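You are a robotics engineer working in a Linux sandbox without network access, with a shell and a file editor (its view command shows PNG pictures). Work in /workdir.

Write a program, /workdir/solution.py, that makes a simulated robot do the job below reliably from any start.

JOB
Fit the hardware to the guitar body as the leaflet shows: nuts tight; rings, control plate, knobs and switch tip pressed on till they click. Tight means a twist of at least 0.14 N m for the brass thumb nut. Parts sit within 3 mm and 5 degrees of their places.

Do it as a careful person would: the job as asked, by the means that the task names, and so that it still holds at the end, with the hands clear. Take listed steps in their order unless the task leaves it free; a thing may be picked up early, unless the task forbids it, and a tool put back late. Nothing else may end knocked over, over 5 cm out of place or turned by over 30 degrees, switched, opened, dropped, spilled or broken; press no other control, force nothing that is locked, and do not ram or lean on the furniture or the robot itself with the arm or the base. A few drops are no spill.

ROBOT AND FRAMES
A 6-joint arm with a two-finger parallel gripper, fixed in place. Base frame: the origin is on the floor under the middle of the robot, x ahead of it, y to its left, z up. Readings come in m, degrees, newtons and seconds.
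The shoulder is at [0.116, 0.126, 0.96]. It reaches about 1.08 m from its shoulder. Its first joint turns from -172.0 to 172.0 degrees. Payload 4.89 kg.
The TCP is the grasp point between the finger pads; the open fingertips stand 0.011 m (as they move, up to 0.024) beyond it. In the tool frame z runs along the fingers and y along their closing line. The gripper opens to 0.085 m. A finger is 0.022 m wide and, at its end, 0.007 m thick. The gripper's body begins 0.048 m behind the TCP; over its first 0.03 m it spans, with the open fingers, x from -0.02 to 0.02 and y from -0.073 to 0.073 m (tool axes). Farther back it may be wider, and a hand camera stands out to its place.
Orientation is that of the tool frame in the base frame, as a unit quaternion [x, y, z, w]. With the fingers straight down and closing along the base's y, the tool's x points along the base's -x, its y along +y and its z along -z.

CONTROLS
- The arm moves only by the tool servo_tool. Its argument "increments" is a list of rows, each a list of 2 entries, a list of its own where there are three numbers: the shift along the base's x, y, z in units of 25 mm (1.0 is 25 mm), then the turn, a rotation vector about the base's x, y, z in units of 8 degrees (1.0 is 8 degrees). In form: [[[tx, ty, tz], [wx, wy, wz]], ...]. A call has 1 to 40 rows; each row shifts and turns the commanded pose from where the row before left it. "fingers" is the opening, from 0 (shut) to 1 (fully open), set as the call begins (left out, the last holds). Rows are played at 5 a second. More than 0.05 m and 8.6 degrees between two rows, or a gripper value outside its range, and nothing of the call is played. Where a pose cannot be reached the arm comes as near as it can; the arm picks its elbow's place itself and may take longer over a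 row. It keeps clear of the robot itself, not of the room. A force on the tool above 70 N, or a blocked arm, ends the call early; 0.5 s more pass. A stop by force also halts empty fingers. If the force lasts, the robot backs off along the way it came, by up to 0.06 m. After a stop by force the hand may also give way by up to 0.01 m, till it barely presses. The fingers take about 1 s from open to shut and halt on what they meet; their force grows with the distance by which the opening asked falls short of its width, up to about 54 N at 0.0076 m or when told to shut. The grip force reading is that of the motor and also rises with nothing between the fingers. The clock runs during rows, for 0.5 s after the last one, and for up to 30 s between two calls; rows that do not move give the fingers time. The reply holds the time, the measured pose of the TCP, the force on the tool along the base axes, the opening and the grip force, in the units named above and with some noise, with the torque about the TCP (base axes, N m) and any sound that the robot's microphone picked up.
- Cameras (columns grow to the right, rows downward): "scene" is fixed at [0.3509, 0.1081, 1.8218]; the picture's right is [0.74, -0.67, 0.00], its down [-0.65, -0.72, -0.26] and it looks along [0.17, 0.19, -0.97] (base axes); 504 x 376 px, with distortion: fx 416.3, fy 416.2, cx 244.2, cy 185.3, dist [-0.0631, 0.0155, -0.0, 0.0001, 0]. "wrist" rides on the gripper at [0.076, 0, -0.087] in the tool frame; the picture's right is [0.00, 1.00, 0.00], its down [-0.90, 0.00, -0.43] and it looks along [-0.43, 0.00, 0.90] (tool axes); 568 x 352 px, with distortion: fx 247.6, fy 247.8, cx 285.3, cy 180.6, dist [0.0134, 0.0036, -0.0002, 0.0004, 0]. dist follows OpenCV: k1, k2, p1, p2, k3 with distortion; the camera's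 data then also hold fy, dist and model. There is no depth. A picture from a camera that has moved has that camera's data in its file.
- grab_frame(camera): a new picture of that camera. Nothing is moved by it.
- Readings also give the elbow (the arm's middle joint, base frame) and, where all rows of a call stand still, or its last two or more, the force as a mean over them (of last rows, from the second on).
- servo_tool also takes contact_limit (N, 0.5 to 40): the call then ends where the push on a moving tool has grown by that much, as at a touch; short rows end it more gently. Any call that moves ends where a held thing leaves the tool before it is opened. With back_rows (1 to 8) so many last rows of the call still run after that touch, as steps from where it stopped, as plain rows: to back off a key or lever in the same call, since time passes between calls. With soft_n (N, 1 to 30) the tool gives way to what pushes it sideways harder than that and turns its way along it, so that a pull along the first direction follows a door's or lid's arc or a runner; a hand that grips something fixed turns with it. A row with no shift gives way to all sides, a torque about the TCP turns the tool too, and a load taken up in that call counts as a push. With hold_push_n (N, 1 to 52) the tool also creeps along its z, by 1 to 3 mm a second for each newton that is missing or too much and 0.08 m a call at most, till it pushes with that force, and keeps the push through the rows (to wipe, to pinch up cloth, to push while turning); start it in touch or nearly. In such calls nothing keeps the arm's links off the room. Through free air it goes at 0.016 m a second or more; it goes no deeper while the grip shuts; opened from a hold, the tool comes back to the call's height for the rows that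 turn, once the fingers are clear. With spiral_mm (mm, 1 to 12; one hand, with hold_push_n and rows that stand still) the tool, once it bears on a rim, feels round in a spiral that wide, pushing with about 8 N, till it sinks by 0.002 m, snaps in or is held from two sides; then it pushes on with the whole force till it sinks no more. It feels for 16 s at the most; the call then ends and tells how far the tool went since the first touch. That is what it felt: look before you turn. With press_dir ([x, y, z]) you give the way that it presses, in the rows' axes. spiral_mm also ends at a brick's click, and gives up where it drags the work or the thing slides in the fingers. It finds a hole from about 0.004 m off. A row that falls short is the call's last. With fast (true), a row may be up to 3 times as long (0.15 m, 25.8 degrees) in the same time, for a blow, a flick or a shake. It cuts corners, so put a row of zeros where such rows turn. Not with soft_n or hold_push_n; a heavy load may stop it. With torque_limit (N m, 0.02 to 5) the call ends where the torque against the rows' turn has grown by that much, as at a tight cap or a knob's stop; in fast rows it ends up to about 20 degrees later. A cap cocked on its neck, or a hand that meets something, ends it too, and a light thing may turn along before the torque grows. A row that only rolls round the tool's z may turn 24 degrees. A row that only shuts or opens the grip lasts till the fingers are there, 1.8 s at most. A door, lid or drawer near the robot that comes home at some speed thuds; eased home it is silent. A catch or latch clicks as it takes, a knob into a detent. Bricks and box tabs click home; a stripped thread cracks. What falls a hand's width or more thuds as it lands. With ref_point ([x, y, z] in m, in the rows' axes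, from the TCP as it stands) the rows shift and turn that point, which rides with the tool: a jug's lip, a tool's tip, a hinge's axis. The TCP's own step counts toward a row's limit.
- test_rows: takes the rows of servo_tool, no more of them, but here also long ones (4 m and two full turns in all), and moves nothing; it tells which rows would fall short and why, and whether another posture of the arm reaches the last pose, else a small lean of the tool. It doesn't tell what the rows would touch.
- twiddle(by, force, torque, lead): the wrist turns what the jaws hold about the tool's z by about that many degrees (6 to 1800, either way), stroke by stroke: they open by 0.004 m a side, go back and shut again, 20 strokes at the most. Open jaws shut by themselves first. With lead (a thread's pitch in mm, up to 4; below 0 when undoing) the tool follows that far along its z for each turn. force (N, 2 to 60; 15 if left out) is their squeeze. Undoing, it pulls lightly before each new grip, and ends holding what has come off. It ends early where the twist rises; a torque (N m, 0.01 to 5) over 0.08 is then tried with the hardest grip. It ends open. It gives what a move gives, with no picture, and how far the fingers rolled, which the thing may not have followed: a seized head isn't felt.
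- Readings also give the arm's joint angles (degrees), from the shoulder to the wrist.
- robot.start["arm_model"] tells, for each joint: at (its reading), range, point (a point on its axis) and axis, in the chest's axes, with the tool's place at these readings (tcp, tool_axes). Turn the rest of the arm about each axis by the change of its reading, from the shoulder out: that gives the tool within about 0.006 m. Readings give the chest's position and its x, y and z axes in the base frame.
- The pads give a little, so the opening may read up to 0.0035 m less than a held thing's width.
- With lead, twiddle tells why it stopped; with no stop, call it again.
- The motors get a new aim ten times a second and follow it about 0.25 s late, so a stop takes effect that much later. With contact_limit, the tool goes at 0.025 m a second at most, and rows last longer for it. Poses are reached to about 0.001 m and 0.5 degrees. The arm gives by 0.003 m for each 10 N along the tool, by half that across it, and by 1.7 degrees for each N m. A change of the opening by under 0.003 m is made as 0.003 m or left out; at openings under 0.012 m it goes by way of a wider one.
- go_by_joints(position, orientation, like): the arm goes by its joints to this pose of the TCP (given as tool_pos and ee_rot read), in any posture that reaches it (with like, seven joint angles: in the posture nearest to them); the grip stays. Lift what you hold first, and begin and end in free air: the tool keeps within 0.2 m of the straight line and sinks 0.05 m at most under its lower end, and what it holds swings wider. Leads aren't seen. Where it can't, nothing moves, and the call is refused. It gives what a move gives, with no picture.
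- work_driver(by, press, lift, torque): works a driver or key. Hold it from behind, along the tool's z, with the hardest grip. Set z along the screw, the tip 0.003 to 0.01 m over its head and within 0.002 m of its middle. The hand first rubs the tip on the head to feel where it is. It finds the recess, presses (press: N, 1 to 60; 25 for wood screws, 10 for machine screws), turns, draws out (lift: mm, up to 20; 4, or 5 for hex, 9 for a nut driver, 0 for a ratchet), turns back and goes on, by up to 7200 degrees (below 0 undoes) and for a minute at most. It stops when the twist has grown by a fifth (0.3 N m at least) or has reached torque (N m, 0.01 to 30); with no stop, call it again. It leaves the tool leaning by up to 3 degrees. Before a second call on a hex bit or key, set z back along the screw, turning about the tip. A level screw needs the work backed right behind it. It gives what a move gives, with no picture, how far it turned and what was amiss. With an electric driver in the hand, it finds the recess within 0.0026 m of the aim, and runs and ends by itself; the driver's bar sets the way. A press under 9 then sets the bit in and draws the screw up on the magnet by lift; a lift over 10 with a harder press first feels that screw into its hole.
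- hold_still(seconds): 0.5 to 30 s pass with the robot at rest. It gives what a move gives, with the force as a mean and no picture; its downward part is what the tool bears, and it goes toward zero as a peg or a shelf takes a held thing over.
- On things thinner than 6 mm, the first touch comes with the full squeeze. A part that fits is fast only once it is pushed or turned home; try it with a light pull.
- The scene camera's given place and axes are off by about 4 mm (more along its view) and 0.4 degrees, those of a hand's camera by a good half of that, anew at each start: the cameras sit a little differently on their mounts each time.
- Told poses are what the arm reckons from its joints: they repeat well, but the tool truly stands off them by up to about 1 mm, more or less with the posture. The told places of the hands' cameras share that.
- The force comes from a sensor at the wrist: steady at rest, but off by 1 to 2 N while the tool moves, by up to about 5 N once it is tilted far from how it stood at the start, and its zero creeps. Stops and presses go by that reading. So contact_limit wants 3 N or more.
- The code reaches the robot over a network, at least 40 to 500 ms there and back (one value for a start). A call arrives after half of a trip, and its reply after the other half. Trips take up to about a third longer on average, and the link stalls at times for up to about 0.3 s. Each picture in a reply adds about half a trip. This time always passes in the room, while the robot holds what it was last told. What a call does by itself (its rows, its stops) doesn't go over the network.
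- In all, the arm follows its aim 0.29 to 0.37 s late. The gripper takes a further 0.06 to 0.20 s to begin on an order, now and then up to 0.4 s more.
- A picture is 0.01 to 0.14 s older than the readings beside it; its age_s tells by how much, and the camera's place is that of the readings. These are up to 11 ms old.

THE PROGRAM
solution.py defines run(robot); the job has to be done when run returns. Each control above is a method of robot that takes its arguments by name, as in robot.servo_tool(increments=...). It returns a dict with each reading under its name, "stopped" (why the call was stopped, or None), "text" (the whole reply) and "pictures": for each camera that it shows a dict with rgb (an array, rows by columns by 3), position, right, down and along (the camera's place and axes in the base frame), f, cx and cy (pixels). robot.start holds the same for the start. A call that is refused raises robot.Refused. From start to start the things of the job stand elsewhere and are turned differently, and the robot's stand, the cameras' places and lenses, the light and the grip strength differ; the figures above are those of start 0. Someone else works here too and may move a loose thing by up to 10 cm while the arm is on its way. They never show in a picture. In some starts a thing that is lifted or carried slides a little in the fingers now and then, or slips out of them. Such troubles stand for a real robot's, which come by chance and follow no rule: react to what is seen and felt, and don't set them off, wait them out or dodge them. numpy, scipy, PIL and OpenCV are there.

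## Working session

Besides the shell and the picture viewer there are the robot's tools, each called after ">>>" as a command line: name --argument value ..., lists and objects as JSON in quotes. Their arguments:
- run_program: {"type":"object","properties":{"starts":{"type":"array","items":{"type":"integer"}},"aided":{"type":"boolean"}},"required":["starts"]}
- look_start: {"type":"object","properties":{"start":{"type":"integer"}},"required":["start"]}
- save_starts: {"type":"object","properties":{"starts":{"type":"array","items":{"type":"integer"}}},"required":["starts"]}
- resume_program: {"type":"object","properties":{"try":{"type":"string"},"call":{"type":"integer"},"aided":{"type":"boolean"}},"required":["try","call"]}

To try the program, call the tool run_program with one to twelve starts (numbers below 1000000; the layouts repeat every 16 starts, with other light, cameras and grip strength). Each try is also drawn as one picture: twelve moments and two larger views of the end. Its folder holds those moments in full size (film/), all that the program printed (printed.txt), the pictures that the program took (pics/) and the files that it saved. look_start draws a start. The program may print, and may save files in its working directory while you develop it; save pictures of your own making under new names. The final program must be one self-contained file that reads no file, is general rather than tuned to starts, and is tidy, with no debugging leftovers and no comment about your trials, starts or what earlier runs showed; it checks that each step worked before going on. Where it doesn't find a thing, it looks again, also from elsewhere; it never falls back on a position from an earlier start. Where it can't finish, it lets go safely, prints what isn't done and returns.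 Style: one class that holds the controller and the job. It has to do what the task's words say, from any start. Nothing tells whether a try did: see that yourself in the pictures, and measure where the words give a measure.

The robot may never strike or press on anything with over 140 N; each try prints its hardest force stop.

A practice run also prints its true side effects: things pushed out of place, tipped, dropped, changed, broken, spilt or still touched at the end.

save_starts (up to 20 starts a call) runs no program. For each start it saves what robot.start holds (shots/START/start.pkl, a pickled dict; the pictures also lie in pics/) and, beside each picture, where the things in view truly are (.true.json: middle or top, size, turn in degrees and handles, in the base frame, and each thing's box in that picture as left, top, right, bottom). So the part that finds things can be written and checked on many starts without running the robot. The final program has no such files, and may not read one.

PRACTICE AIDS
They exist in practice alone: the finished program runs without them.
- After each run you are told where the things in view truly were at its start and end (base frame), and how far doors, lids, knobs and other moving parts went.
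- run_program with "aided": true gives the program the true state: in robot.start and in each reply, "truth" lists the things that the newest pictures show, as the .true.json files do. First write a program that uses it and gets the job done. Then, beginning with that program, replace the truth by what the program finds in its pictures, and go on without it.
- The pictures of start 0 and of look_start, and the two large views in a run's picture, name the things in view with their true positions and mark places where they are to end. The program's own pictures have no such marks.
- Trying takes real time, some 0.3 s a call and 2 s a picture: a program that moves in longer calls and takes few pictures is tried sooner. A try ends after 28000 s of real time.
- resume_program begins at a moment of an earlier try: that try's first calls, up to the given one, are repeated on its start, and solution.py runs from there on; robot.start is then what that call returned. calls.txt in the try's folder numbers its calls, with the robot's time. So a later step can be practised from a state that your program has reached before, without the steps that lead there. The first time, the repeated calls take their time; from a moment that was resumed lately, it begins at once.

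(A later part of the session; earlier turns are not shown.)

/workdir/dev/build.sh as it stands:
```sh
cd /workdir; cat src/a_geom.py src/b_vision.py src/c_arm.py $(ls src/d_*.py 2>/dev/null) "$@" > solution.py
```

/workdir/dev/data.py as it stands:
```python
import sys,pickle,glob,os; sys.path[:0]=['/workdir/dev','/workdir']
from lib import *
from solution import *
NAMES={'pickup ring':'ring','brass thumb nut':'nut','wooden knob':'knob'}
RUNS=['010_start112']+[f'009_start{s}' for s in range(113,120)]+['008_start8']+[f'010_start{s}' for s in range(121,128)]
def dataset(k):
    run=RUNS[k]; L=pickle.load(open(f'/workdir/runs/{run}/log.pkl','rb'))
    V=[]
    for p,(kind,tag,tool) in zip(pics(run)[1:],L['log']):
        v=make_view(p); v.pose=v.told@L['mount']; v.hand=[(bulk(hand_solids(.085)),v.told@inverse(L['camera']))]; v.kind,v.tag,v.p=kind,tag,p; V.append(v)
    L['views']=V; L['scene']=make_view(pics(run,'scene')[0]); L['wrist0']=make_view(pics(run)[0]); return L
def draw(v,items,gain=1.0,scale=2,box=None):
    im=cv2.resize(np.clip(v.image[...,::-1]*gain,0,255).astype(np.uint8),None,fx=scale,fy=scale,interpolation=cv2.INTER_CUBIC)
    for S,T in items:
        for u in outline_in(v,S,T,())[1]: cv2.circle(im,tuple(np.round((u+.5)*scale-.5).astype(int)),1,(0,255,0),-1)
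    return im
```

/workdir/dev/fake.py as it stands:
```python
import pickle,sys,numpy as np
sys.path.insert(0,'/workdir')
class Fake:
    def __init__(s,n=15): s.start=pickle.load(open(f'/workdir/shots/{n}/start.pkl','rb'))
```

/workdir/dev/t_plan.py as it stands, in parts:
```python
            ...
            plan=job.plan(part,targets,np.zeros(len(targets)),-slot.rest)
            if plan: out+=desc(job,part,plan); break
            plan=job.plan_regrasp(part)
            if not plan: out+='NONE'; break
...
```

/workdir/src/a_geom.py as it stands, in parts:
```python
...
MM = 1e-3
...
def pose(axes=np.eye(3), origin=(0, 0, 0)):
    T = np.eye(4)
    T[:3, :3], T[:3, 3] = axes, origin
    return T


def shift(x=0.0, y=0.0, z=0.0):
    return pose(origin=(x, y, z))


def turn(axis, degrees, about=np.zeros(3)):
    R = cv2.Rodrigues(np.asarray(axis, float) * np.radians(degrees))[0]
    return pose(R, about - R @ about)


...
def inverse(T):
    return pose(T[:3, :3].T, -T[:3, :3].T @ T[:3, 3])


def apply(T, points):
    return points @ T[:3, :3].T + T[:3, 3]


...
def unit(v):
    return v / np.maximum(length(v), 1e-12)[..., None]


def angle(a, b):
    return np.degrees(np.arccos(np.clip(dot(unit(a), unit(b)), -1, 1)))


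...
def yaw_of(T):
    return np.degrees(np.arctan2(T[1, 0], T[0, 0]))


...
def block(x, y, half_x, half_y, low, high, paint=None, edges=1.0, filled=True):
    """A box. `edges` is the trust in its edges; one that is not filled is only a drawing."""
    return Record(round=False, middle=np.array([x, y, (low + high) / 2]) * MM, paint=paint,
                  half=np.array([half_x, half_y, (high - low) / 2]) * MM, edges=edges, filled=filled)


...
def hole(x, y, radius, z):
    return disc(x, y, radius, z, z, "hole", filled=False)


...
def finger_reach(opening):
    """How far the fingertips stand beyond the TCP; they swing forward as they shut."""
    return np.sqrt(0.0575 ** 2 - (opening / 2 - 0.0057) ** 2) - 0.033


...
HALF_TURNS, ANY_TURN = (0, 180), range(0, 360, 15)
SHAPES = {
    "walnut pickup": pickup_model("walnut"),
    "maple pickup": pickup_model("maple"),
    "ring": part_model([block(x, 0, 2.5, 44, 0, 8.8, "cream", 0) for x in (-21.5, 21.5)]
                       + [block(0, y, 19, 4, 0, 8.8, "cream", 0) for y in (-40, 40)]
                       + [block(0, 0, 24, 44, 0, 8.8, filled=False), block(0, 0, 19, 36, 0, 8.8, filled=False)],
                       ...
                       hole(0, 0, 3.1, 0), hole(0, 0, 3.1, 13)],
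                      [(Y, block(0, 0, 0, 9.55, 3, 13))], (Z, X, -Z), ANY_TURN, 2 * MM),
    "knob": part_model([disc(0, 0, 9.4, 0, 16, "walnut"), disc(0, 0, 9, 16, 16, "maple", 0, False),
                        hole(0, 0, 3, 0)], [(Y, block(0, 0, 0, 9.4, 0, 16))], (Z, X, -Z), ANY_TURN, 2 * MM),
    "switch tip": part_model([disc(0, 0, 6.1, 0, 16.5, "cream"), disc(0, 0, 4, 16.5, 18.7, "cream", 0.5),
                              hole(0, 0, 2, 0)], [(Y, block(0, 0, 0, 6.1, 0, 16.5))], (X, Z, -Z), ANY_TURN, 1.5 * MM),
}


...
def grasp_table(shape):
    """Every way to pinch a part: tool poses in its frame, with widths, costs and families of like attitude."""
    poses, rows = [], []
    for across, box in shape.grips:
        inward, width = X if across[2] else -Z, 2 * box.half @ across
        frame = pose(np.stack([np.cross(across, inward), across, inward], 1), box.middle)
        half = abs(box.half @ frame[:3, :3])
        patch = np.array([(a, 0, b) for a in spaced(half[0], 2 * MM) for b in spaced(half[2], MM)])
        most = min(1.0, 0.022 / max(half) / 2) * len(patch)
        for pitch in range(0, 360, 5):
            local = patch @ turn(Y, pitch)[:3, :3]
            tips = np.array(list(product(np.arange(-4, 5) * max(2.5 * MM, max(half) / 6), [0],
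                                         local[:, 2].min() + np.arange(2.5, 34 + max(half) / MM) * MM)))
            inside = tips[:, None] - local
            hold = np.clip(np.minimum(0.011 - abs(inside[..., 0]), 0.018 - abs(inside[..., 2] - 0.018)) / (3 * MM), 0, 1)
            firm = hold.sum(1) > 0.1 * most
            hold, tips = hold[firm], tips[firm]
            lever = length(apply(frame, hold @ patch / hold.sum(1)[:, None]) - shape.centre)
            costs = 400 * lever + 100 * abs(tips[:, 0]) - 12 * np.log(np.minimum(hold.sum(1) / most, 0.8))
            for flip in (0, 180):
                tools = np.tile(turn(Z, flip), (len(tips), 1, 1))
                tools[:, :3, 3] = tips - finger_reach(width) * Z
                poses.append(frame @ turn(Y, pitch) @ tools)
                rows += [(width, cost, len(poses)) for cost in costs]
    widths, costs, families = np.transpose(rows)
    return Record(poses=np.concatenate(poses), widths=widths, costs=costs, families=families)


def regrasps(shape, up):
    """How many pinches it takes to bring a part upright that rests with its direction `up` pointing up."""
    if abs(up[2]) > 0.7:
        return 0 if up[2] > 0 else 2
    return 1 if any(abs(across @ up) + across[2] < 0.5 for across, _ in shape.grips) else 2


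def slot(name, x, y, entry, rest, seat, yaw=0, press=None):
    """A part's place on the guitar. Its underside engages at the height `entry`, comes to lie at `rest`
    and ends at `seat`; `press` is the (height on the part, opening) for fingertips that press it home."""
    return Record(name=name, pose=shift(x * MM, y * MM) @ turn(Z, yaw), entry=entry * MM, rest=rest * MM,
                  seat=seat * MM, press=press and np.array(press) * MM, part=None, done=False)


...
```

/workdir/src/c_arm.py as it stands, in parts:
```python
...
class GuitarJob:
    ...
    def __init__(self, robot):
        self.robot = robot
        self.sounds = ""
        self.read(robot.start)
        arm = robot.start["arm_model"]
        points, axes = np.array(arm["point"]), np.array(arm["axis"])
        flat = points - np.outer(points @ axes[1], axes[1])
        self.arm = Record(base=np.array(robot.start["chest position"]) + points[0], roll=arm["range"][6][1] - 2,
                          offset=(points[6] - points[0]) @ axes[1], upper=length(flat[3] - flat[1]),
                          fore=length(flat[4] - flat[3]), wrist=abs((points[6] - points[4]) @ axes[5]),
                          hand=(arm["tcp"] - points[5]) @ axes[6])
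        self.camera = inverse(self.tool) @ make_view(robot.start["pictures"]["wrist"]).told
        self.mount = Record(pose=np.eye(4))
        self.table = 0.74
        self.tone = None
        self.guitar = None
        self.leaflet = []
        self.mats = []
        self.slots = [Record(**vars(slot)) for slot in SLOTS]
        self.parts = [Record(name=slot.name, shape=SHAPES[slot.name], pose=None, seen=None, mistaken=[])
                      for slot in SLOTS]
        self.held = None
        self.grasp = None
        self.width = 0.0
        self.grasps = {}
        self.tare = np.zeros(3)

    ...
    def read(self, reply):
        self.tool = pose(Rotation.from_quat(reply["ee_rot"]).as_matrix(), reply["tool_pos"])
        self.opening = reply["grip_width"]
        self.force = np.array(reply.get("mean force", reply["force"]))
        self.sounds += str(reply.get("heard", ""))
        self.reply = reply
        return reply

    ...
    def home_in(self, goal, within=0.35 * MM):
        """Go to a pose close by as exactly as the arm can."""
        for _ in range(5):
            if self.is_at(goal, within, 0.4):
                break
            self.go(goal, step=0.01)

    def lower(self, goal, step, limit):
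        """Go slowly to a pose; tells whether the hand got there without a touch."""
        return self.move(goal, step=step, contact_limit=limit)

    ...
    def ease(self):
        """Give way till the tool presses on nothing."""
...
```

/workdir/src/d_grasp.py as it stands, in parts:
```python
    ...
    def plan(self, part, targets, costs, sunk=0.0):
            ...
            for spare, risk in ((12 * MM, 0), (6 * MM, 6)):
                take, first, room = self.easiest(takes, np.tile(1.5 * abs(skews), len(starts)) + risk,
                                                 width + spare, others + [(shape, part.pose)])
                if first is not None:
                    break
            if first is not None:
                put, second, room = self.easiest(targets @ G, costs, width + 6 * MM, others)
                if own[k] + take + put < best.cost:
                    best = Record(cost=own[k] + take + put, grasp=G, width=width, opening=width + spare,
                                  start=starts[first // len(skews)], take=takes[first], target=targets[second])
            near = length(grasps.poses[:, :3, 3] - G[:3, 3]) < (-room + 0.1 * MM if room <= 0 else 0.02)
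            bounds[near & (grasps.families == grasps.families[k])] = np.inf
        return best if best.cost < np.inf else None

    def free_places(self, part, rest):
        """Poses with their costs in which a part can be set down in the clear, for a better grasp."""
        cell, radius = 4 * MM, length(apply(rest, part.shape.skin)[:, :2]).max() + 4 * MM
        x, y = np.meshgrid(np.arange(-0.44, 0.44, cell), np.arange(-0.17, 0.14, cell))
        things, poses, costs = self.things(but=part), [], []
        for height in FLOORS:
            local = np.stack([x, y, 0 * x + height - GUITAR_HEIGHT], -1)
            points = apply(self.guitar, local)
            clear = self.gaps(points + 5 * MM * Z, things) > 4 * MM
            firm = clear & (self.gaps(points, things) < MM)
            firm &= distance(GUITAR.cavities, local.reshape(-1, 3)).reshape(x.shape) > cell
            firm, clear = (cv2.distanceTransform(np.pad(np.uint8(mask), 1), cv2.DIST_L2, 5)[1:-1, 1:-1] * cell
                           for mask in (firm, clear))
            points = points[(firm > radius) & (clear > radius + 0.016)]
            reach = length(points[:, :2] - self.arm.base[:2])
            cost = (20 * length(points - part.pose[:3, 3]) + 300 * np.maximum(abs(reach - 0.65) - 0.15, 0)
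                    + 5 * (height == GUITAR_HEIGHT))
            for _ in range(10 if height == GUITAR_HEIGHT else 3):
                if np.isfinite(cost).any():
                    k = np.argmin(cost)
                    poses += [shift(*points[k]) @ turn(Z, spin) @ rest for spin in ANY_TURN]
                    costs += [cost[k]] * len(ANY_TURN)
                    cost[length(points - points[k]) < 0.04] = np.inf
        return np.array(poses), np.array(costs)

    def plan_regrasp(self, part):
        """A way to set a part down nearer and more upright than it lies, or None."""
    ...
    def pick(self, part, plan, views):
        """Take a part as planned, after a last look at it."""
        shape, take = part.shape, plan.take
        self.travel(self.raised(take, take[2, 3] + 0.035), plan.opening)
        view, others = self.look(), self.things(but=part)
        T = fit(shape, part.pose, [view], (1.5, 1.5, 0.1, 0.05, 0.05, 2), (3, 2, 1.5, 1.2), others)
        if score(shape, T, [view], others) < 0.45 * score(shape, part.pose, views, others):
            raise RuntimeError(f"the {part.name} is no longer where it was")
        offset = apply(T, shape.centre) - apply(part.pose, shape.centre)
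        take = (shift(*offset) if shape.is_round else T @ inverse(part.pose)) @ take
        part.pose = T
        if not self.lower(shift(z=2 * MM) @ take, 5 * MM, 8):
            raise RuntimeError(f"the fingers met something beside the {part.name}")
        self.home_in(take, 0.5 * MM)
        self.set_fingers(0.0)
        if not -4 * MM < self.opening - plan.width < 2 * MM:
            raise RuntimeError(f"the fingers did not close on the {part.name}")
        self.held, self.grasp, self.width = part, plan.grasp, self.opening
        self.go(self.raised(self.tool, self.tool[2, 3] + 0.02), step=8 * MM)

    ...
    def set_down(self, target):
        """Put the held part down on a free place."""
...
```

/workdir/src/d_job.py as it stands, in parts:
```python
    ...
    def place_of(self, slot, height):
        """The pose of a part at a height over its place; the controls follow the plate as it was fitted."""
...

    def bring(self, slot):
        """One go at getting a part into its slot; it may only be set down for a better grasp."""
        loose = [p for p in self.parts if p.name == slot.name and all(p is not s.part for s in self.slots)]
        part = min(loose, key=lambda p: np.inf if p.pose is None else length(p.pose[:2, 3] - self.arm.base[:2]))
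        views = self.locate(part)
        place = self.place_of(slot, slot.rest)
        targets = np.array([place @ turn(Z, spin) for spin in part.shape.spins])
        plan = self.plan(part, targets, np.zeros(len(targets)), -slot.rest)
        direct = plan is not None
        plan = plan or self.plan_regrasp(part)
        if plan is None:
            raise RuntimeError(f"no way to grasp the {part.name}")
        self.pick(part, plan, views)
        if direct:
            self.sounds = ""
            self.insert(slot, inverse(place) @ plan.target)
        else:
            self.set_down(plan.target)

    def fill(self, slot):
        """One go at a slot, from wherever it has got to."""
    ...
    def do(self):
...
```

View /workdir/dev/a.png

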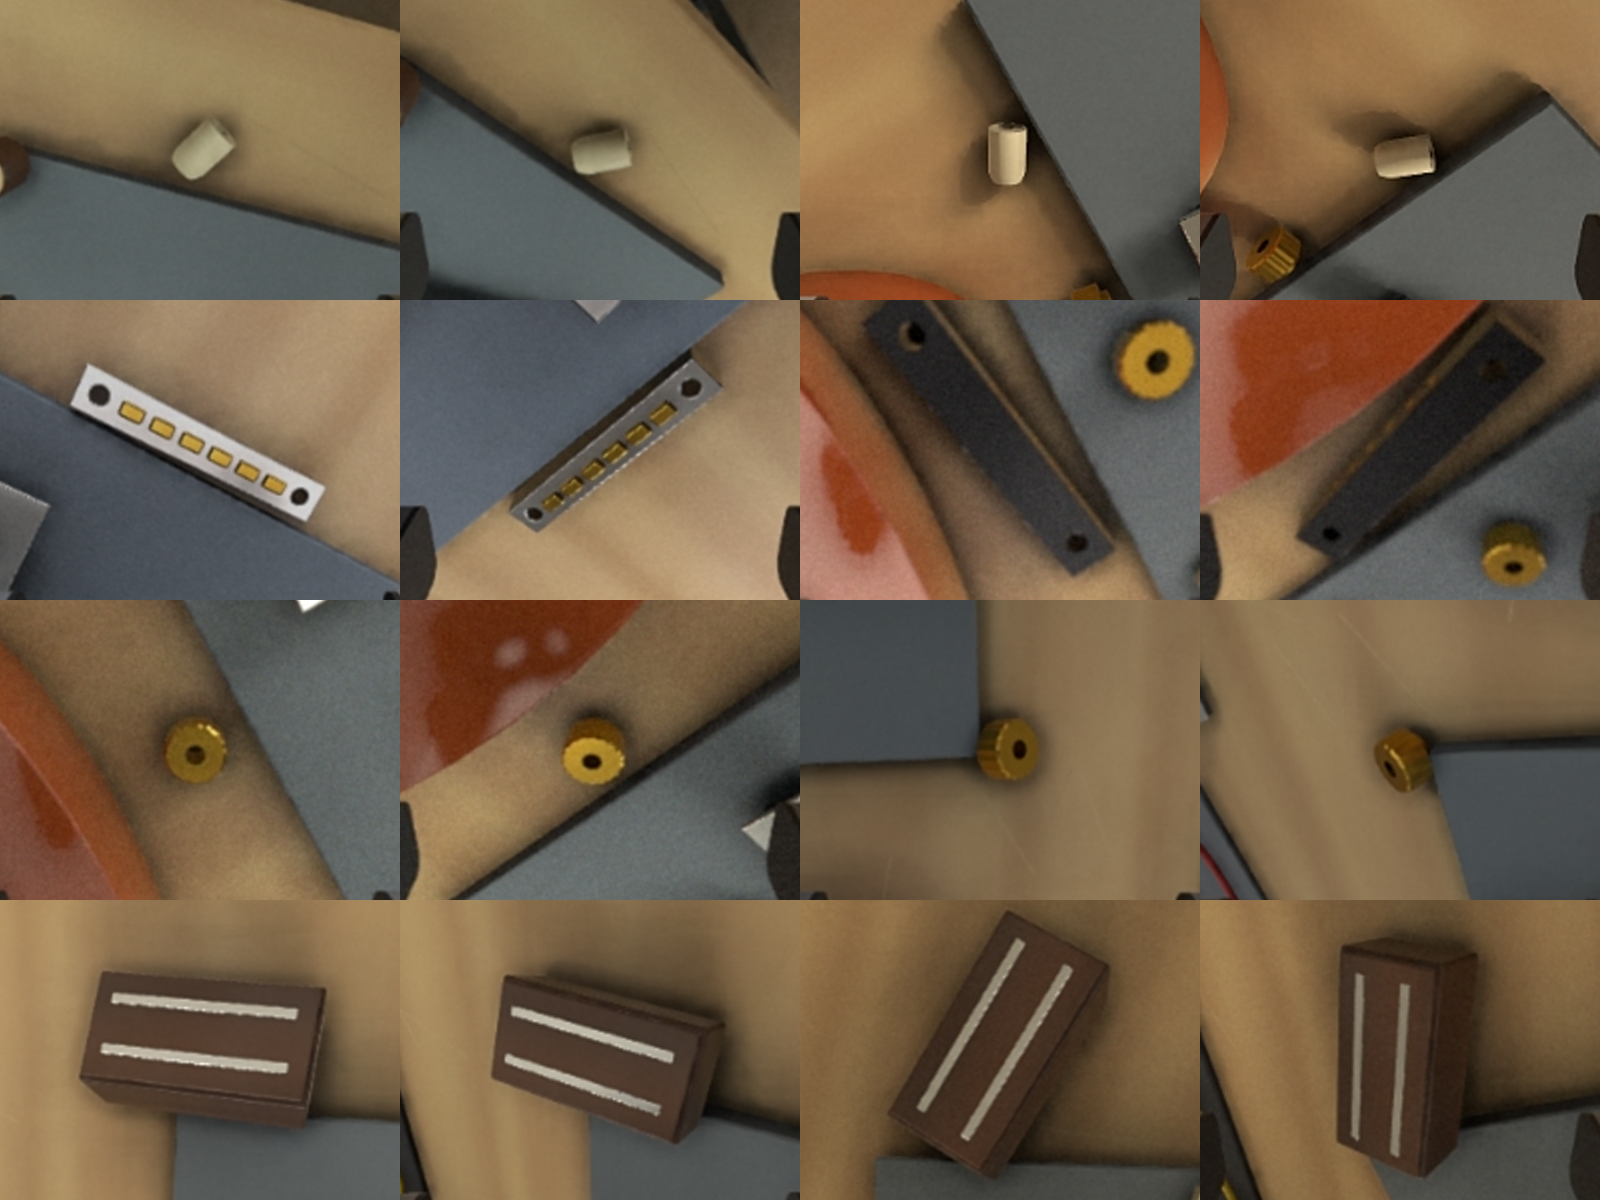

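```bash
cd /workdir; python3 - <<'E'
p='src/a_geom.py'; s=open(p).read()
s=s.replace('''[(Y, block(0, 0, 0, 9.55, 3, 13))], (Z, X, -Z), ANY_TURN, 2 * MM),''','''[(Y, block(0, 0, 0, 9.55, 3, 13)), (Z, block(0, 0, 4, 4, 0, 13))],
                      (Z, X, -Z), ANY_TURN, 2 * MM),''')
s=s.replace('''hole(0, 0, 3, 0)], [(Y, block(0, 0, 0, 9.4, 0, 16))], (Z, X, -Z), ANY_TURN, 2 * MM),''','''hole(0, 0, 3, 0)],
                       [(Y, block(0, 0, 0, 9.4, 0, 16)), (Z, block(0, 0, 7, 7, 0, 16))],
                       (Z, X, -Z), ANY_TURN, 2 * MM),''')
s=s.replace('''hole(0, 0, 2, 0)], [(Y, block(0, 0, 0, 6.1, 0, 16.5))], (X, Z, -Z), ANY_TURN, 1.5 * MM),''','''hole(0, 0, 2, 0)],
                             [(Y, block(0, 0, 0, 6.1, 0, 16.5)), (Z, block(0, 0, 3.5, 3.5, 0, 18.7))],
                             (X, Z, -Z), ANY_TURN, 1.5 * MM),''')
s=s.replace('''        for pitch in range(0, 360, 5):
''','''        for pitch in (0,) if shape.is_round and across[2] else range(0, 360, 5):
''')
s=s.replace("np.arange(2.5, 34 + max(half) / MM)","np.arange(1.0, 34 + max(half) / MM)")
s=s.replace("firm = hold.sum(1) > 0.1 * most","firm = hold.sum(1) > 0.012 * most")
s=s.replace("costs = 400 * lever + 100 * abs(tips[:, 0]) - 12 * np.log(np.minimum(hold.sum(1) / most, 0.8))",
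"costs = 400 * lever + 100 * abs(tips[:, 0]) + 60 * width - 12 * np.log(np.minimum(hold.sum(1) / most, 0.8))")
s=s.replace('''    return 1 if any(abs(across @ up) + across[2] < 0.5 for across, _ in shape.grips) else 2''','''    return 1 if shape.is_round or any(abs(across @ up) + across[2] < 0.5 for across, _ in shape.grips) else 2''')
open(p,'w').write(s)

p='src/d_grasp.py'; s=open(p).read()
s=s.replace('''best = Record(cost=own[k] + take + put, grasp=G,''','''best = Record(cost=own[k] + take + put, awkward=grasps.costs[k] + put > 25,
                                  shallow=grasps.costs[k] > 25, grasp=G,''')
s=s.replace('''        self.home_in(take, 0.5 * MM)
''','''        if plan.shallow:
            self.home_in(shift(z=MM) @ take)
            self.tare = self.force
            self.lower(shift(z=-2 * MM) @ take, 0.5 * MM, 4)
            self.ease()
        else:
            self.home_in(take, 0.5 * MM)
''')
open(p,'w').write(s)

p='src/d_job.py'; s=open(p).read()
s=s.replace('''        plan = self.plan(part, targets, np.zeros(len(targets)), -slot.rest)
        direct = plan is not None
        plan = plan or self.plan_regrasp(part)
''','''        plan = direct = self.plan(part, targets, np.zeros(len(targets)), -slot.rest)
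        if direct is None or direct.awkward and part.regrasps < 3:
            plan = self.plan_regrasp(part) or direct
''').replace('''        if direct:
            self.sounds''','''        if plan is direct:
            self.sounds''').replace('''            self.set_down(plan.target)

    def fill''','''            part.regrasps += 1
            self.set_down(plan.target)

    def fill''')
open(p,'w').write(s)
p='src/c_arm.py'; s=open(p).read()
s=s.replace("seen=None, mistaken=[])","seen=None, mistaken=[], regrasps=0)")
open(p,'w').write(s)
p='dev/t_plan.py'; s=open(p).read()
s=s.replace("if plan: out+=","if plan and not plan.awkward: out+=").replace("plan=job.plan_regrasp(part)","out+='(direct %s)'%(plan and round(plan.cost)); plan=job.plan_regrasp(part)").replace("or k==0 ","or 'STAGE' in out ")
open(p,'w').write(s)
E
bash dev/build.sh; cd dev; (timeout 550 python3 t_plan.py 0 1 2 3 4 5 6 7 > o1.txt &  timeout 550 python3 t_plan.py 8 9 10 11 12 13 14 15 > o2.txt; wait); cat o1.txt o2.txt
```

```text
== 0
   switch r0.47 t89 (direct 72)STAGE c14 w12+6 tilt 0/0 cam 41/41 tip [-3  0  3] at [-315  -79  -25] up [1 0 0] | c47 w12+12 tilt 70/20 cam 29/61 tip [-6  0  3] 6.0s
== 1
   walnut r0.91 t15 c27 w70+12 tilt 12/10 cam 42/51 tip [-1  0 15] 1.3s
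   bridge r0.88 t9 c11 w14+12 tilt 4/5 cam 45/36 tip [0 0 1] 0.5s
   nut r0.92 t0 c12 w19+12 tilt 5/5 cam 46/46 tip [0 0 4] 0.1s
   switch r0.81 t89 (direct 34)STAGE c49 w12+12 tilt 15/75 cam 56/34 tip [ 2  0 13] at [-380  -86  -31] up [0 0 1] | c6 w12+12 tilt 0/0 cam 41/41 tip [0 0 2] 0.6s
== 2
   walnut r0.93 t0 c31 w36+12 tilt 10/10 cam 31/31 tip [ 0  1 15] 1.7s
   nut r0.95 t0 c20 w19+12 tilt 20/20 cam 21/21 tip [9 0 6] 0.2s
   switch r0.64 t89 (direct 38)STAGE c52 w12+12 tilt 15/75 cam 56/34 tip [ 2  0 13] at [-332 -102  -31] up [0 0 1] | c6 w12+12 tilt 0/0 cam 41/41 tip [0 0 2] 0.7s
== 3
   walnut r0.90 t0 c20 w70+12 tilt 5/5 cam 36/36 tip [ 0  0 14] 1.4s
   tailpi r0.84 t3 c11 w18+12 tilt 3/0 cam 41/41 tip [0 0 2] 2.2s
   bridge r0.86 t2 c10 w14+12 tilt 3/0 cam 41/41 tip [0 0 1] 0.7s
   nut r0.96 t0 c21 w19+12 tilt 20/20 cam 21/21 tip [-9  0  6] 0.2s
   switch r0.66 t89 (direct 34)STAGE c48 w12+12 tilt 15/75 cam 56/34 tip [ 2  0 13] at [-320 -146  -31] up [0 0 1] | c6 w12+12 tilt 0/0 cam 41/41 tip [0 0 2] 0.6s
== 4
   walnut r0.83 t11 c19 w70+12 tilt 11/0 cam 40/40 tip [ 0  0 14] 1.6s
   bridge r0.78 t16 c11 w14+12 tilt 16/0 cam 34/40 tip [ 0  0 -1] 0.5s
   nut r0.66 t90 (direct 34)STAGE c44 w19+12 tilt 10/80 cam 50/40 tip [-4  0 15] at [-164  -54    0] up [0 0 1] | c6 w19+12 tilt 0/0 cam 40/40 tip [0 0 3] 1.4s
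   switch r0.60 t90 (direct None)STAGE c42 w12+6 tilt 16/5 cam 38/35 tip [ 0  0 11] at [-192 -121  -34] up [1 0 0] | (direct 33)STAGE c47 w12+12 tilt 10/80 cam 50/40 tip [-3  0 15] at [-152  -98    0] up [0 0 1] | c6 w12+12 tilt 0/0 cam 40/40 tip [0 0 2] 6.2s
   knob r0.66 t90 (direct 36)STAGE c42 w19+12 tilt 15/75 cam 55/35 tip [-5  0 14] at [-372 -142  -31] up [0 0 1] | c7 w19+12 tilt 0/0 cam 40/40 tip [0 0 2] 0.9s
== 5
   walnut r0.87 t11 c23 w70+12 tilt 12/0 cam 38/41 tip [ 0  0 14] 1.2s
   bridge r0.81 t0 c39 w14+12 tilt 8/0 cam 41/41 tip [0 0 8] 2.7s
   switch r0.74 t89 (direct None)STAGE c32 w12+6 tilt 15/0 cam 43/41 tip [-1  0 16] at [-378  -65  -25] up [1 0 0] | (direct 33)STAGE c48 w12+12 tilt 15/75 cam 56/34 tip [ 2  0 13] at [-380  -66  -31] up [0 0 1] | c6 w12+12 tilt 0/0 cam 41/41 tip [0 0 2] 6.0s
   knob r0.63 t90 (direct 39)STAGE c45 w19+12 tilt 20/70 cam 61/29 tip [-4  0 15] at [-320 -138  -31] up [0 0 1] | c7 w19+12 tilt 0/0 cam 41/41 tip [0 0 2] 2.4s
== 6
   walnut r0.98 t0 (direct 45)NONE 3.0s
   maple  r0.94 t0 c32 w70+12 tilt 10/10 cam 51/50 tip [-1  0 15] 1.5s
   ring r0.90 t0 c16 w48+12 tilt 1/0 cam 40/41 tip [0 0 1] 0.1s
   bridge r0.77 t90 (direct None)STAGE c88 w14+6 tilt 19/80 cam 53/39 tip [0 0 7] at [-413 -129    4] up [0 1 0] | (direct 49)STAGE c72 w14+12 tilt 15/75 cam 56/34 tip [ 0 -2 12] at [280 -86 -31] up [0 0 1] | c10 w14+12 tilt 0/0 cam 41/41 tip [0 0 1] 10.5s
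   nut r0.90 t0 c10 w19+12 tilt 5/5 cam 46/46 tip [0 0 4] 0.1s
   switch r0.83 t89 (direct 34)STAGE c49 w12+12 tilt 10/80 cam 51/39 tip [-3  0 15] at [-168  -10    0] up [0 0 1] | c6 w12+12 tilt 0/0 cam 41/41 tip [0 0 2] 0.7s
== 7
   switch r0.77 t90 (direct 37)STAGE c52 w12+12 tilt 21/75 cam 57/34 tip [ 2  0 13] at [-380   94  -31] up [0 0 1] | c6 w12+12 tilt 0/0 cam 41/41 tip [0 0 2] 0.8s
== 8
   walnut r1.04 t10 (direct 81)NONE 7.2s
   maple  r0.95 t0 (direct 39)STAGE c63 w36+12 tilt 15/15 cam 26/26 tip [0 2 6] at [272  30 -31] up [0 0 1] | c30 w70+12 tilt 15/15 cam 26/26 tip [-1  0 16] 2.6s
   bridge r0.77 t89 (direct None)STAGE c45 w14+6 tilt 10/80 cam 51/39 tip [-4 -1  7] at [-304 -125   13] up [0 1 0] | (direct 72)STAGE c102 w14+12 tilt 41/50 cam 6/91 tip [ 0 -5 10] at [ 280 -102  -31] up [0 0 1] | c9 w14+12 tilt 0/0 cam 41/41 tip [0 0 1] 5.6s
   nut r0.95 t0 c23 w19+12 tilt 25/25 cam 16/16 tip [9 0 7] 0.3s
   switch r0.71 t89 (direct 38)STAGE c59 w12+12 tilt 10/80 cam 51/39 tip [ 3  0 15] at [ 52 -74   0] up [0 0 1] | c6 w12+12 tilt 0/0 cam 41/41 tip [0 0 2] 0.7s
   knob r0.91 t0 c11 w19+12 tilt 5/5 cam 46/46 tip [3 0 3] 0.2s
== 9
   walnut r0.97 t0 (direct 44)STAGE c56 w70+12 tilt 25/25 cam 16/16 tip [ 1  0 10] at [324  38 -31] up [0 0 1] | c16 w70+12 tilt 0/0 cam 41/40 tip [ 0  0 14] 4.6s
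   nut r0.91 t0 c10 w19+12 tilt 5/5 cam 46/46 tip [0 0 4] 0.2s
   switch r0.83 t89 (direct 42)STAGE c55 w12+12 tilt 10/80 cam 51/39 tip [-3  0 13] at [-164  -54    0] up [0 0 1] | c6 w12+12 tilt 0/0 cam 41/41 tip [0 0 2] 1.0s
== 10
   maple  r0.92 t0 c24 w70+12 tilt 5/5 cam 46/46 tip [ 0  0 14] 1.5s
   nut r0.94 t90 (direct 34)STAGE c18 w19+12 tilt 10/10 cam 51/51 tip [-3  0  7] at [-356    8  -22] up [1 0 0] | (direct 34)STAGE c45 w19+12 tilt 20/70 cam 61/29 tip [-4  0 15] at [-356    2  -31] up [0 0 1] | c6 w19+12 tilt 0/0 cam 41/41 tip [0 0 3] 2.8s
   nut  0.0s
   switch r0.64 t89 (direct 33)STAGE c49 w12+12 tilt 10/80 cam 51/39 tip [-3  0 15] at [-156  -90    0] up [0 0 1] | c6 w12+12 tilt 0/0 cam 41/41 tip [0 0 2] 0.6s
== 11
   walnut r0.97 t0 (direct 42)NONE 2.0s
   maple  r0.92 t0 c30 w70+12 tilt 8/0 cam 42/41 tip [ 0  0 14] 1.5s
   tailpi r0.77 t0 c35 w18+6 tilt 8/0 cam 42/41 tip [ 0 -9  3] 3.4s
   nut r0.95 t0 c20 w19+12 tilt 15/15 cam 26/26 tip [8 0 5] 0.2s
   switch r0.84 t89 (direct 34)STAGE c51 w12+12 tilt 10/80 cam 51/39 tip [-3  0 15] at [-156  -90    0] up [0 0 1] | c6 w12+12 tilt 0/0 cam 41/41 tip [0 0 2] 1.0s
== 12
   maple   0.0s
   switch r0.51 t90 (direct 57)STAGE c63 w12+6 tilt 10/80 cam 51/39 tip [-2  0 18] at [-152  -98    0] up [0 0 1] | c6 w12+12 tilt 0/0 cam 41/41 tip [0 0 2] 2.8s
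== 13
   walnut r0.93 t15 (direct 45)NONE 2.1s
   switch r0.57 t89 (direct 36)STAGE c45 w12+12 tilt 18/80 cam 53/39 tip [-3  0 15] at [-360 -146  -31] up [0 0 1] | c6 w12+12 tilt 0/0 cam 41/41 tip [0 0 2] 0.7s
== 14
   walnut r0.89 t12 c27 w70+12 tilt 15/10 cam 34/31 tip [-1  0 15] 1.5s
   switch r0.64 t89 (direct 34)STAGE c48 w12+12 tilt 15/75 cam 56/34 tip [ 2  0 13] at [-368 -142  -31] up [0 0 1] | c6 w12+12 tilt 0/0 cam 41/41 tip [0 0 2] 0.7s
   knob r0.80 t89 (direct 36)STAGE c41 w19+12 tilt 15/75 cam 56/34 tip [-5  0 14] at [-376   14  -31] up [0 0 1] | c7 w19+12 tilt 0/0 cam 41/41 tip [0 0 2] 1.0s
== 15
   switch r0.55 t89 (direct 62)STAGE c8 w12+12 tilt 0/0 cam 41/41 tip [-3  0  3] at [-188 -133  -34] up [1 0 0] | (direct 33)STAGE c48 w12+12 tilt 10/80 cam 51/39 tip [-3  0 15] at [-152  -98    0] up [0 0 1] | c6 w12+12 tilt 0/0 cam 41/41 tip [0 0 2] 5.1s
```

```bash
cd /workdir; python3 - <<'E'
p='src/d_grasp.py'; s=open(p).read()
s=s.replace('''                    best = Record(cost=own[k] + take + put, awkward=grasps.costs[k] + put > 25,
                                  shallow=grasps.costs[k] > 25, grasp=G,''','''                    best = Record(cost=own[k] + take + put, shallow=grasps.depths[k] < 3 * MM, grasp=G,''')
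s=s.replace('''                    poses += [shift(*points[k]) @ turn(Z, spin) @ rest for spin in ANY_TURN]
                    costs += [cost[k]] * len(ANY_TURN)
''','''                    for T in (shift(*points[k]) @ turn(Z, spin) @ rest for spin in ANY_TURN):
                        poses.append(T)
                        costs.append(cost[k] + 12 * (1 + unit(points[k] - self.arm.base)[:2] @ T[:2, 2]))
''')
open(p,'w').write(s)
p='src/a_geom.py'; s=open(p).read()
s=s.replace('''            hold = np.clip(np.minimum(0.011 - abs(inside[..., 0]), 0.018 - abs(inside[..., 2] - 0.018)) / (3 * MM), 0, 1)
''','''            inside = np.minimum(0.011 - abs(inside[..., 0]), 0.018 - abs(inside[..., 2] - 0.018))
            hold = np.clip(inside / (3 * MM), 0, 1)
''').replace("hold, tips = hold[firm], tips[firm]","hold, tips, depths = hold[firm], tips[firm], inside[firm].max(1)")
s=s.replace("rows += [(width, cost, len(poses)) for cost in costs]","rows += [(width, depth, cost, len(poses)) for depth, cost in zip(depths, costs)]")
s=s.replace("widths, costs, families = np.transpose(rows)","widths, depths, costs, families = np.transpose(rows)").replace("widths=widths, costs=costs","widths=widths, depths=depths, costs=costs")
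open(p,'w').write(s)
p='src/d_job.py'; s=open(p).read()
s=s.replace("if direct is None or direct.awkward and part.regrasps < 3:","if direct is None or part.regrasps < 3 and self.is_awkward(part, direct):")
s=s.replace('''    def bring(self, slot):''','''    def is_awkward(self, part, plan):
        """Whether a grasp is too slight, too slanted or too blind for fitting the part with it."""
        axes = (plan.target @ plan.grasp)[:3, :3]
        return (plan.shallow or angle(axes[:, 2], -Z) > (27 if part.shape.is_round else 50)
                or angle(axes @ self.camera[:3, 3], Z) > 85)

    def bring(self, slot):''')
open(p,'w').write(s)
p='dev/t_plan.py'; s=open(p).read()
s=s.replace("not plan.awkward","not job.is_awkward(part,plan)")
open(p,'w').write(s)
E
cat > dev/x_debug.py <<'E'


# ================= development only =================
import time, pickle, traceback
def _r(v, k=1): return np.round(np.asarray(v, float), k).tolist()
def _rel(A, B):
    D = inverse(A) @ B
    return _r(np.r_[D[:3, 3] * 1000, Rotation.from_matrix(D[:3, :3]).as_rotvec(degrees=True)])
_LOG = open("log.txt", "w")
_SCORES = []
_score = score
def score(shape, T, views, others=()):
    v = _score(shape, T, views, others); _SCORES.append(v); return v
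class Debug(GuitarJob):
    calls = 0; views = []; npic = 0
    def log(self, *a, loud=False):
        print("[%d t%.0f]" % (self.calls, self.reply["t"]), *a, file=_LOG, flush=True)
        if loud: print("[%d]" % self.calls, *a)
    def body(self, T): return _r(apply(inverse(self.guitar), T[:3, 3]) * 1000) if self.guitar is not None else _r(T[:3, 3], 3)
    def read(self, reply):
        r = super().read(reply)
        if reply is not self.robot.start: self.calls += 1
        extra = {k: v for k, v in reply.items() if k not in ('t','tool_pos','ee_rot','force','moment','grip_width','gripper_force','joint angles','elbow','chest position','chest axes','stopped','text','pictures','truth','mean force','stops so far','arm_model',"joints allow a turn about the tool's z of") and not k.startswith('stopped in')}
        if extra or reply.get("stopped"): self.log("   reply", str(reply.get("stopped"))[:110], extra, "tcp", self.body(self.tool) if hasattr(self, "guitar") else "", "w%.1f" % (self.opening * 1e3), "F", _r(self.force))
        return r
    def look(self):
        v = super().look(); self.calls += 1
        self.views.append(dict(call=self.calls, pose=v.pose, tool=self.tool, opening=self.opening, tone=self.tone, things=self.named(), held=self.held and (self.held.name, self.tool @ inverse(self.grasp))))
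        return v
    def named(self):
        return [(p.name, p.pose) for p in self.parts if p.pose is not None and p is not self.held] + [("guitar", self.guitar)] + [("mat", T) for _, T in self.mats] + [("leaflet", T) for _, T in self.leaflet[:1]]
    def where(self, p): return None if p.pose is None else "%s %s t%d" % (p.name[:6], _r(apply(p.pose, p.shape.centre), 3), angle(p.pose[:3, 2], Z))
    def calibrate(self):
        v = super().calibrate(); self.log("calibrated", _r(self.guitar[:3, 3], 4), "%.1f" % yaw_of(self.guitar), "score %.2f" % _SCORES[-1], "mount", _rel(np.eye(4), self.mount.pose)); return v
    def survey(self):
        super().survey(); self.log("survey missing", [p.name for p in self.parts if p.pose is None])
    def candidates(self, shape, maps, views, count):
        c = super().candidates(shape, maps, views, count)
        self.log("   cand", [n for n in SHAPES if SHAPES[n] is shape][0], ["%.2f %s t%d" % (v, _r(apply(T, shape.centre), 3), angle(T[:3, 2], Z)) for v, T in c[:count + 1]]); return c
    def hunt(self, part, n):
        self.log("HUNT", part.name, n, loud=True); super().hunt(part, n)
    def pick(self, part, plan, views):
        self.log("pick", self.where(part), "c%.0f w%.0f+%.0f tilt %.0f/%.0f" % (plan.cost, plan.width * 1e3, (plan.opening - plan.width) * 1e3, angle(plan.take[:3, 2], -Z), angle((plan.target @ plan.grasp)[:3, 2], -Z)), "tip", _r(apply(plan.grasp, finger_reach(plan.width) * Z) * 1e3), "shallow" * plan.shallow)
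        P, n = part.pose, len(_SCORES)
        try: super().pick(part, plan, views)
        finally: self.log("   picked w%.1f" % (self.opening * 1e3), "scores", _r(_SCORES[n:], 2), "moved", _rel(P, part.pose))
    def look_at_load(self):
        G, n = self.grasp, len(_SCORES); v = super().look_at_load()
        c = self.held.shape.centre
        self.log("   inhand", _r((apply(inverse(self.grasp), c) - apply(inverse(G), c)) * 1e3), _rel(np.eye(4), inverse(self.grasp) @ G)[3:], _r(_SCORES[n:], 2), "w%.1f" % (self.opening * 1e3)); return v
    def sight_guitar(self, view):
        g, n = self.guitar, len(_SCORES); ok = super().sight_guitar(view)
        self.log("   guitar", _rel(g, self.guitar), _r(_SCORES[n:], 2), loud=not ok); return ok
    def off(self):
        return _rel(self.guitar @ self.slot.pose, self.tool @ inverse(self.grasp))[:5] if self.held else self.body(self.tool)
    def lower(self, goal, step, limit):
        a = self.off(); ok = super().lower(goal, step, limit)
        self.log("   lower", a, "->", self.off(), "free" if ok else "touch", "F", _r(self.force - self.tare)); return ok
    def play(self, rows, **o):
        ok = super().play(rows, **o)
        if "hold_push_n" in o: self.log("   push", o, self.off(), "F", _r(self.force - self.tare))
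        return ok
    def set_down(self, target):
        self.log("set_down", self.body(target), _r(target[2, :3], 0)); super().set_down(target)
    def insert(self, slot, spin):
        self.log("insert", slot.name); super().insert(slot, spin)
    def inspect(self, slot, height):
        ok = super().inspect(slot, height)
        self.log("inspect", slot.name, ok, "%.2f" % _SCORES[-1], _rel(self.place_of(slot, height), self.last_fit), loud=not ok); return ok
    def fill(self, slot):
        self.slot = slot; self.log("==== fill", slot.name); t0 = time.process_time()
        try: super().fill(slot)
        except RuntimeError as e: self.log("TROUBLE", e); raise
        self.log("done" if slot.done else "staged", self.sounds, "cpu %.0f" % (time.process_time() - t0))
_fit = fit
def fit(*a, **k):
    Debug.last_fit = T = _fit(*a, **k); return T
def run(robot):
    job = Debug(robot)
    try: job.do()
    except Exception:
        job.log(traceback.format_exc()[-900:], loud=True)
    finally:
        pickle.dump(job.views, open("views.pkl", "wb")); job.log("end t%.0f cpu %.0f" % (job.reply["t"], time.process_time()), loud=True)
E
bash dev/build.sh dev/x_debug.py; python3 -c "import ast;ast.parse(open('/workdir/solution.py').read())"; cd dev; bash build.sh;  timeout 550 python3 t_plan.py 0 6 8 | cut -c1-330; bash build.sh dev/x_debug.py
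```

```text
== 0
   contro r0.58 t0 (direct 10)STAGE c19 w30+12 tilt 0/0 cam 41/41 tip [0 0 8] at [-320   -2  -31] up [0 0 1] | (direct 10)STAGE c18 w30+12 tilt 0/0 cam 41/41 tip [0 0 8] at [-320   -2  -31] up [0 0 1] | (direct 10)STAGE c18 w30+12 tilt 0/0 cam 41/41 tip [0 0 8] at [-320   -2  -31] up [0 0 1] | (direct 10)STAGE c18 w30+12 tilt 0/
   switch r0.47 t89 (direct 72)STAGE c15 w12+6 tilt 0/0 cam 41/41 tip [-3  0  3] at [-317  -61  -25] up [1 0 0] | (direct 33)STAGE c59 w12+12 tilt 15/75 cam 56/34 tip [ 2  0 13] at [-316  -62  -31] up [0 0 1] | c6 w12+12 tilt 0/0 cam 41/41 tip [0 0 2] 6.2s
== 6
   walnut r0.98 t0 c45 w36+12 tilt 26/25 cam 15/16 tip [ 0 -4 18] 2.2s
   maple  r0.94 t0 c32 w70+12 tilt 10/10 cam 51/50 tip [-1  0 15] 1.4s
   ring r0.90 t0 c16 w48+12 tilt 1/0 cam 40/41 tip [0 0 1] 0.1s
   bridge r0.77 t90 (direct None)STAGE c94 w14+6 tilt 22/75 cam 57/34 tip [  1 -10   7] at [-413   33    4] up [0 1 0] | (direct 50)STAGE c77 w14+12 tilt 15/75 cam 56/34 tip [ 0 -2 12] at [280 -86 -31] up [0 0 1] | c10 w14+12 tilt 0/0 cam 41/41 tip [0 0 1] 10.4s
   nut r0.90 t0 c10 w19+12 tilt 5/5 cam 46/46 tip [0 0 4] 0.2s
   contro r0.70 t0 (direct 10)STAGE c19 w30+12 tilt 0/0 cam 41/41 tip [0 0 8] at [-292  -18  -31] up [0 0 1] | (direct 10)STAGE c18 w30+12 tilt 0/0 cam 41/41 tip [0 0 8] at [-292  -18  -31] up [0 0 1] | (direct 10)STAGE c18 w30+12 tilt 0/0 cam 41/41 tip [0 0 8] at [-292  -18  -31] up [0 0 1] | (direct 10)STAGE c18 w30+12 tilt 0/
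   switch r0.83 t89 (direct 34)STAGE c61 w12+12 tilt 10/80 cam 51/39 tip [-3  0 15] at [-168  -10    0] up [0 0 1] | c6 w12+12 tilt 0/0 cam 41/41 tip [0 0 2] 0.8s
== 8
   walnut r1.04 t10 c81 w70+12 tilt 34/40 cam 75/81 tip [ 0  0 21] 7.4s
   maple  r0.95 t0 c39 w36+12 tilt 15/15 cam 26/26 tip [ 0 -1 16] 1.6s
   bridge r0.77 t89 (direct None)STAGE c47 w14+6 tilt 15/75 cam 56/34 tip [-3 -1  7] at [-378  -87   13] up [0 1 0] | (direct 53)STAGE c82 w14+12 tilt 20/70 cam 61/29 tip [ 0 -3 12] at [ 280 -102  -31] up [0 0 1] | c10 w14+12 tilt 0/0 cam 41/41 tip [0 0 1] 3.6s
   nut r0.95 t0 c23 w19+12 tilt 25/25 cam 16/16 tip [9 0 7] 0.4s
   contro r0.79 t0 (direct 10)STAGE c19 w30+12 tilt 0/0 cam 41/41 tip [0 0 8] at [-308  -46  -31] up [0 0 1] | (direct 10)STAGE c18 w30+12 tilt 0/0 cam 41/41 tip [0 0 8] at [-308  -46  -31] up [0 0 1] | (direct 10)STAGE c18 w30+12 tilt 0/0 cam 41/41 tip [0 0 8] at [-308  -46  -31] up [0 0 1] | (direct 10)STAGE c18 w30+12 tilt 0/
   switch r0.71 t89 (direct 38)STAGE c71 w12+12 tilt 10/80 cam 51/39 tip [ 3  0 15] at [ 52 -74   0] up [0 0 1] | c6 w12+12 tilt 0/0 cam 41/41 tip [0 0 2] 0.9s
   knob r0.91 t0 c11 w19+12 tilt 5/5 cam 46/46 tip [3 0 3] 0.2s
```

>>> run_program --starts '[127]'

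```text
start 127: the program ran to its end; ended at 85 s after 29 calls; force stops 0; side effects: none; picture: runs/013_start127/film.png
truly, at the start (base frame, m): guitar body middle [0.589, 0.441, 0.773], turned -45.0 degrees; maple pickup middle [0.848, 0.24, 0.762], turned 139.0 degrees; walnut pickup middle [0.867, 0.149, 0.762], turned -136.0 degrees; bridge middle [0.366, 0.705, 0.756], turned -45.0 degrees; tailpiece middle [0.395, 0.67, 0.755], turned -45.0 degrees; pickup ring middle [0.717, 0.169, 0.753], turned -52.0 degrees; pickup ring middle [0.766, 0.106, 0.753], turned -52.0 degrees; brass thumb nut middle [0.445, 0.616, 0.755], turned -176.0 degrees; brass thumb nut middle [0.462, 0.752, 0.746], turned -22.0 degrees; control plate middle [0.329, 0.605, 0.764], turned -45.0 degrees; wooden knob middle [0.252, 0.515, 0.748], turned -5.0 degrees; wooden knob middle [0.322, 0.539, 0.757], turned 113.0 degrees; switch tip middle [0.332, 0.477, 0.746], turned -153.0 degrees; hardware board middle [0.346, 0.622, 0.744], turned -45.0 degrees
truly, at the end (base frame, m): guitar body middle [0.589, 0.441, 0.773], turned -45.0 degrees; maple pickup middle [0.848, 0.24, 0.762], turned 139.0 degrees; walnut pickup middle [0.867, 0.149, 0.762], turned -136.0 degrees; bridge middle [0.366, 0.705, 0.756], turned -45.0 degrees; tailpiece middle [0.395, 0.67, 0.755], turned -45.0 degrees; pickup ring middle [0.717, 0.169, 0.753], turned -52.0 degrees; pickup ring middle [0.766, 0.106, 0.753], turned -52.0 degrees; brass thumb nut middle [0.445, 0.616, 0.755], turned -176.0 degrees; brass thumb nut middle [0.462, 0.752, 0.746], turned -22.0 degrees; control plate middle [0.329, 0.605, 0.764], turned -45.0 degrees; wooden knob middle [0.252, 0.515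, 0.748], turned -5.0 degrees; wooden knob middle [0.322, 0.539, 0.757], turned 113.0 degrees; switch tip middle [0.332, 0.477, 0.746], turned -153.0 degrees; pickup board middle [0.785, 0.172, 0.744], turned -52.0 degrees; yellow plug middle [1.087, 0.287, 0.751], turned 45.0 degrees; yellow patch lead middle [1.026, 0.375, 0.748]
[29] on.py", line 1408, in fill
    self.bring(slot)
    ~~~~~~~~~~^^^^^^
  File "solution.py", line 1397, in bring
    self.pick(part, plan, views)
    ~~~~~~~~~^^^^^^^^^^^^^^^^^^^
  File "solution.py", line 1493, in pick
    self.log("pick", self.where(part), "c%.0f w%.0f+%.0f tilt %.0f/%.0f" % (plan.cost, plan.width * 1e3, (plan.opening - plan.width) * 1e3, angle(plan.take[:3, 2], -Z), angle((plan.target @ plan.grasp)[:3, 2], -Z)), "tip", _r(apply(plan.grasp, finger_reach(plan.width) * Z) * 1e3), "shallow" * plan.shallow)
                                                                                                                                                                                                                                                                                          ~~~~~~~~~~^~~~~~~~~~~~~~
TypeError: can't multiply sequence by non-int of type 'numpy.bool'

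[29] end t85 cpu 39
```

```bash
cd /workdir; sed -i 's/shallow=grasps.depths\[k\] < 3 \* MM/shallow=grasps.depths[k] < 2.2 * MM/' src/d_grasp.py; sed -i 's/"shallow" \* plan.shallow/"shallow" * int(plan.shallow)/' dev/x_debug.py; sed -i 's/traceback.format_exc()\[-900:\]/"\\n".join(l[:150] for l in traceback.format_exc().splitlines() if "~~" not in l and "^^" not in l)[-700:]/' dev/x_debug.py
sed -i "s/out+='(direct %s)'%(plan and round(plan.cost))/out+='(direct %s)'%(plan and desc(job,part,plan))/" dev/t_plan.py; cd dev;  bash build.sh;  timeout 550 python3 t_plan.py 8 | grep bridge| cut -c1-430; bash build.sh dev/x_debug.py; cat ../runs/013_start127/log.txt | cut -c1-250 | head -30; tail -3 ../runs/013_start127/calls.txt | cut -c1-200
```

```text
   bridge r0.77 t89 (direct None)STAGE c47 w14+6 tilt 15/75 cam 56/34 tip [-3 -1  7] at [-378  -87   13] up [0 1 0] | (direct c53 w14+12 tilt 30/60 cam 71/19 tip [  0 -12   7])STAGE c82 w14+12 tilt 20/70 cam 61/29 tip [ 0 -3 12] at [ 280 -102  -31] up [0 0 1] | c10 w14+12 tilt 0/0 cam 41/41 tip [0 0 1] 4.2s
[13 t28] calibrated [0.5903, 0.4424, 0.7801] -44.7 score 0.62 mount [-1.4, -0.9, -5.7, -0.2, -0.2, 0.0]
[25 t46]    cand control plate ['0.87 [0.329, 0.605, 0.764] t0', '0.46 [0.345, 0.589, 0.764] t0']
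[25 t46]    cand tailpiece ['0.68 [0.395, 0.671, 0.755] t0', '0.33 [0.376, 0.653, 0.755] t0']
[25 t46]    cand bridge ['0.76 [0.366, 0.706, 0.756] t0', '0.47 [0.373, 0.713, 0.756] t0']
[25 t46]    cand nut ['0.74 [0.462, 0.753, 0.747] t0', '0.63 [0.445, 0.617, 0.756] t0', '0.15 [0.251, 0.516, 0.747] t0']
[25 t46]    cand knob ['0.52 [0.322, 0.539, 0.757] t0', '0.47 [0.251, 0.516, 0.748] t0', '0.15 [0.462, 0.753, 0.748] t179']
[25 t46]    cand switch tip ['0.60 [0.332, 0.478, 0.746] t90', '0.14 [0.366, 0.573, 0.755] t90']
[25 t46]    cand walnut pickup ['0.54 [0.863, 0.154, 0.762] t0', '0.37 [0.848, 0.241, 0.762] t0']
[25 t46]    cand maple pickup ['0.68 [0.848, 0.241, 0.762] t0', '0.19 [0.839, 0.249, 0.762] t0']
[25 t46]    cand ring ['0.91 [0.717, 0.17, 0.754] t0', '0.87 [0.766, 0.107, 0.753] t0', '0.23 [0.77, 0.135, 0.753] t0']
[25 t46] survey missing []
[25 t46] ==== fill walnut pickup
[29 t85]    cand walnut pickup ['0.76 [0.867, 0.15, 0.762] t0', '0.27 [0.855, 0.139, 0.762] t0']
[29 t85] on.py", line 1408, in fill
    self.bring(slot)
    ~~~~~~~~~~^^^^^^
  File "solution.py", line 1397, in bring
    self.pick(part, plan, views)
    ~~~~~~~~~^^^^^^^^^^^^^^^^^^^
  File "solution.py", line 1493, in pick
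    self.log("pick", self.where(part), "c%.0f w%.0f+%.0f tilt %.0f/%.0f" % (plan.cost, plan.width * 1e3, (plan.opening - plan.width) * 1e3, angle(plan.take[:3, 2], -Z), angle((plan.target @ plan.grasp)[:3, 2], -Z)), "tip", _r(apply(plan.grasp, finger
                                                                                                                                                                                                                                                          
TypeError: can't multiply sequence by non-int of type 'numpy.bool'

[29 t85] end t85 cpu 39
27 81.3 s grab_frame
28 85.2 s servo_tool
29 85.3 s grab_frame
```

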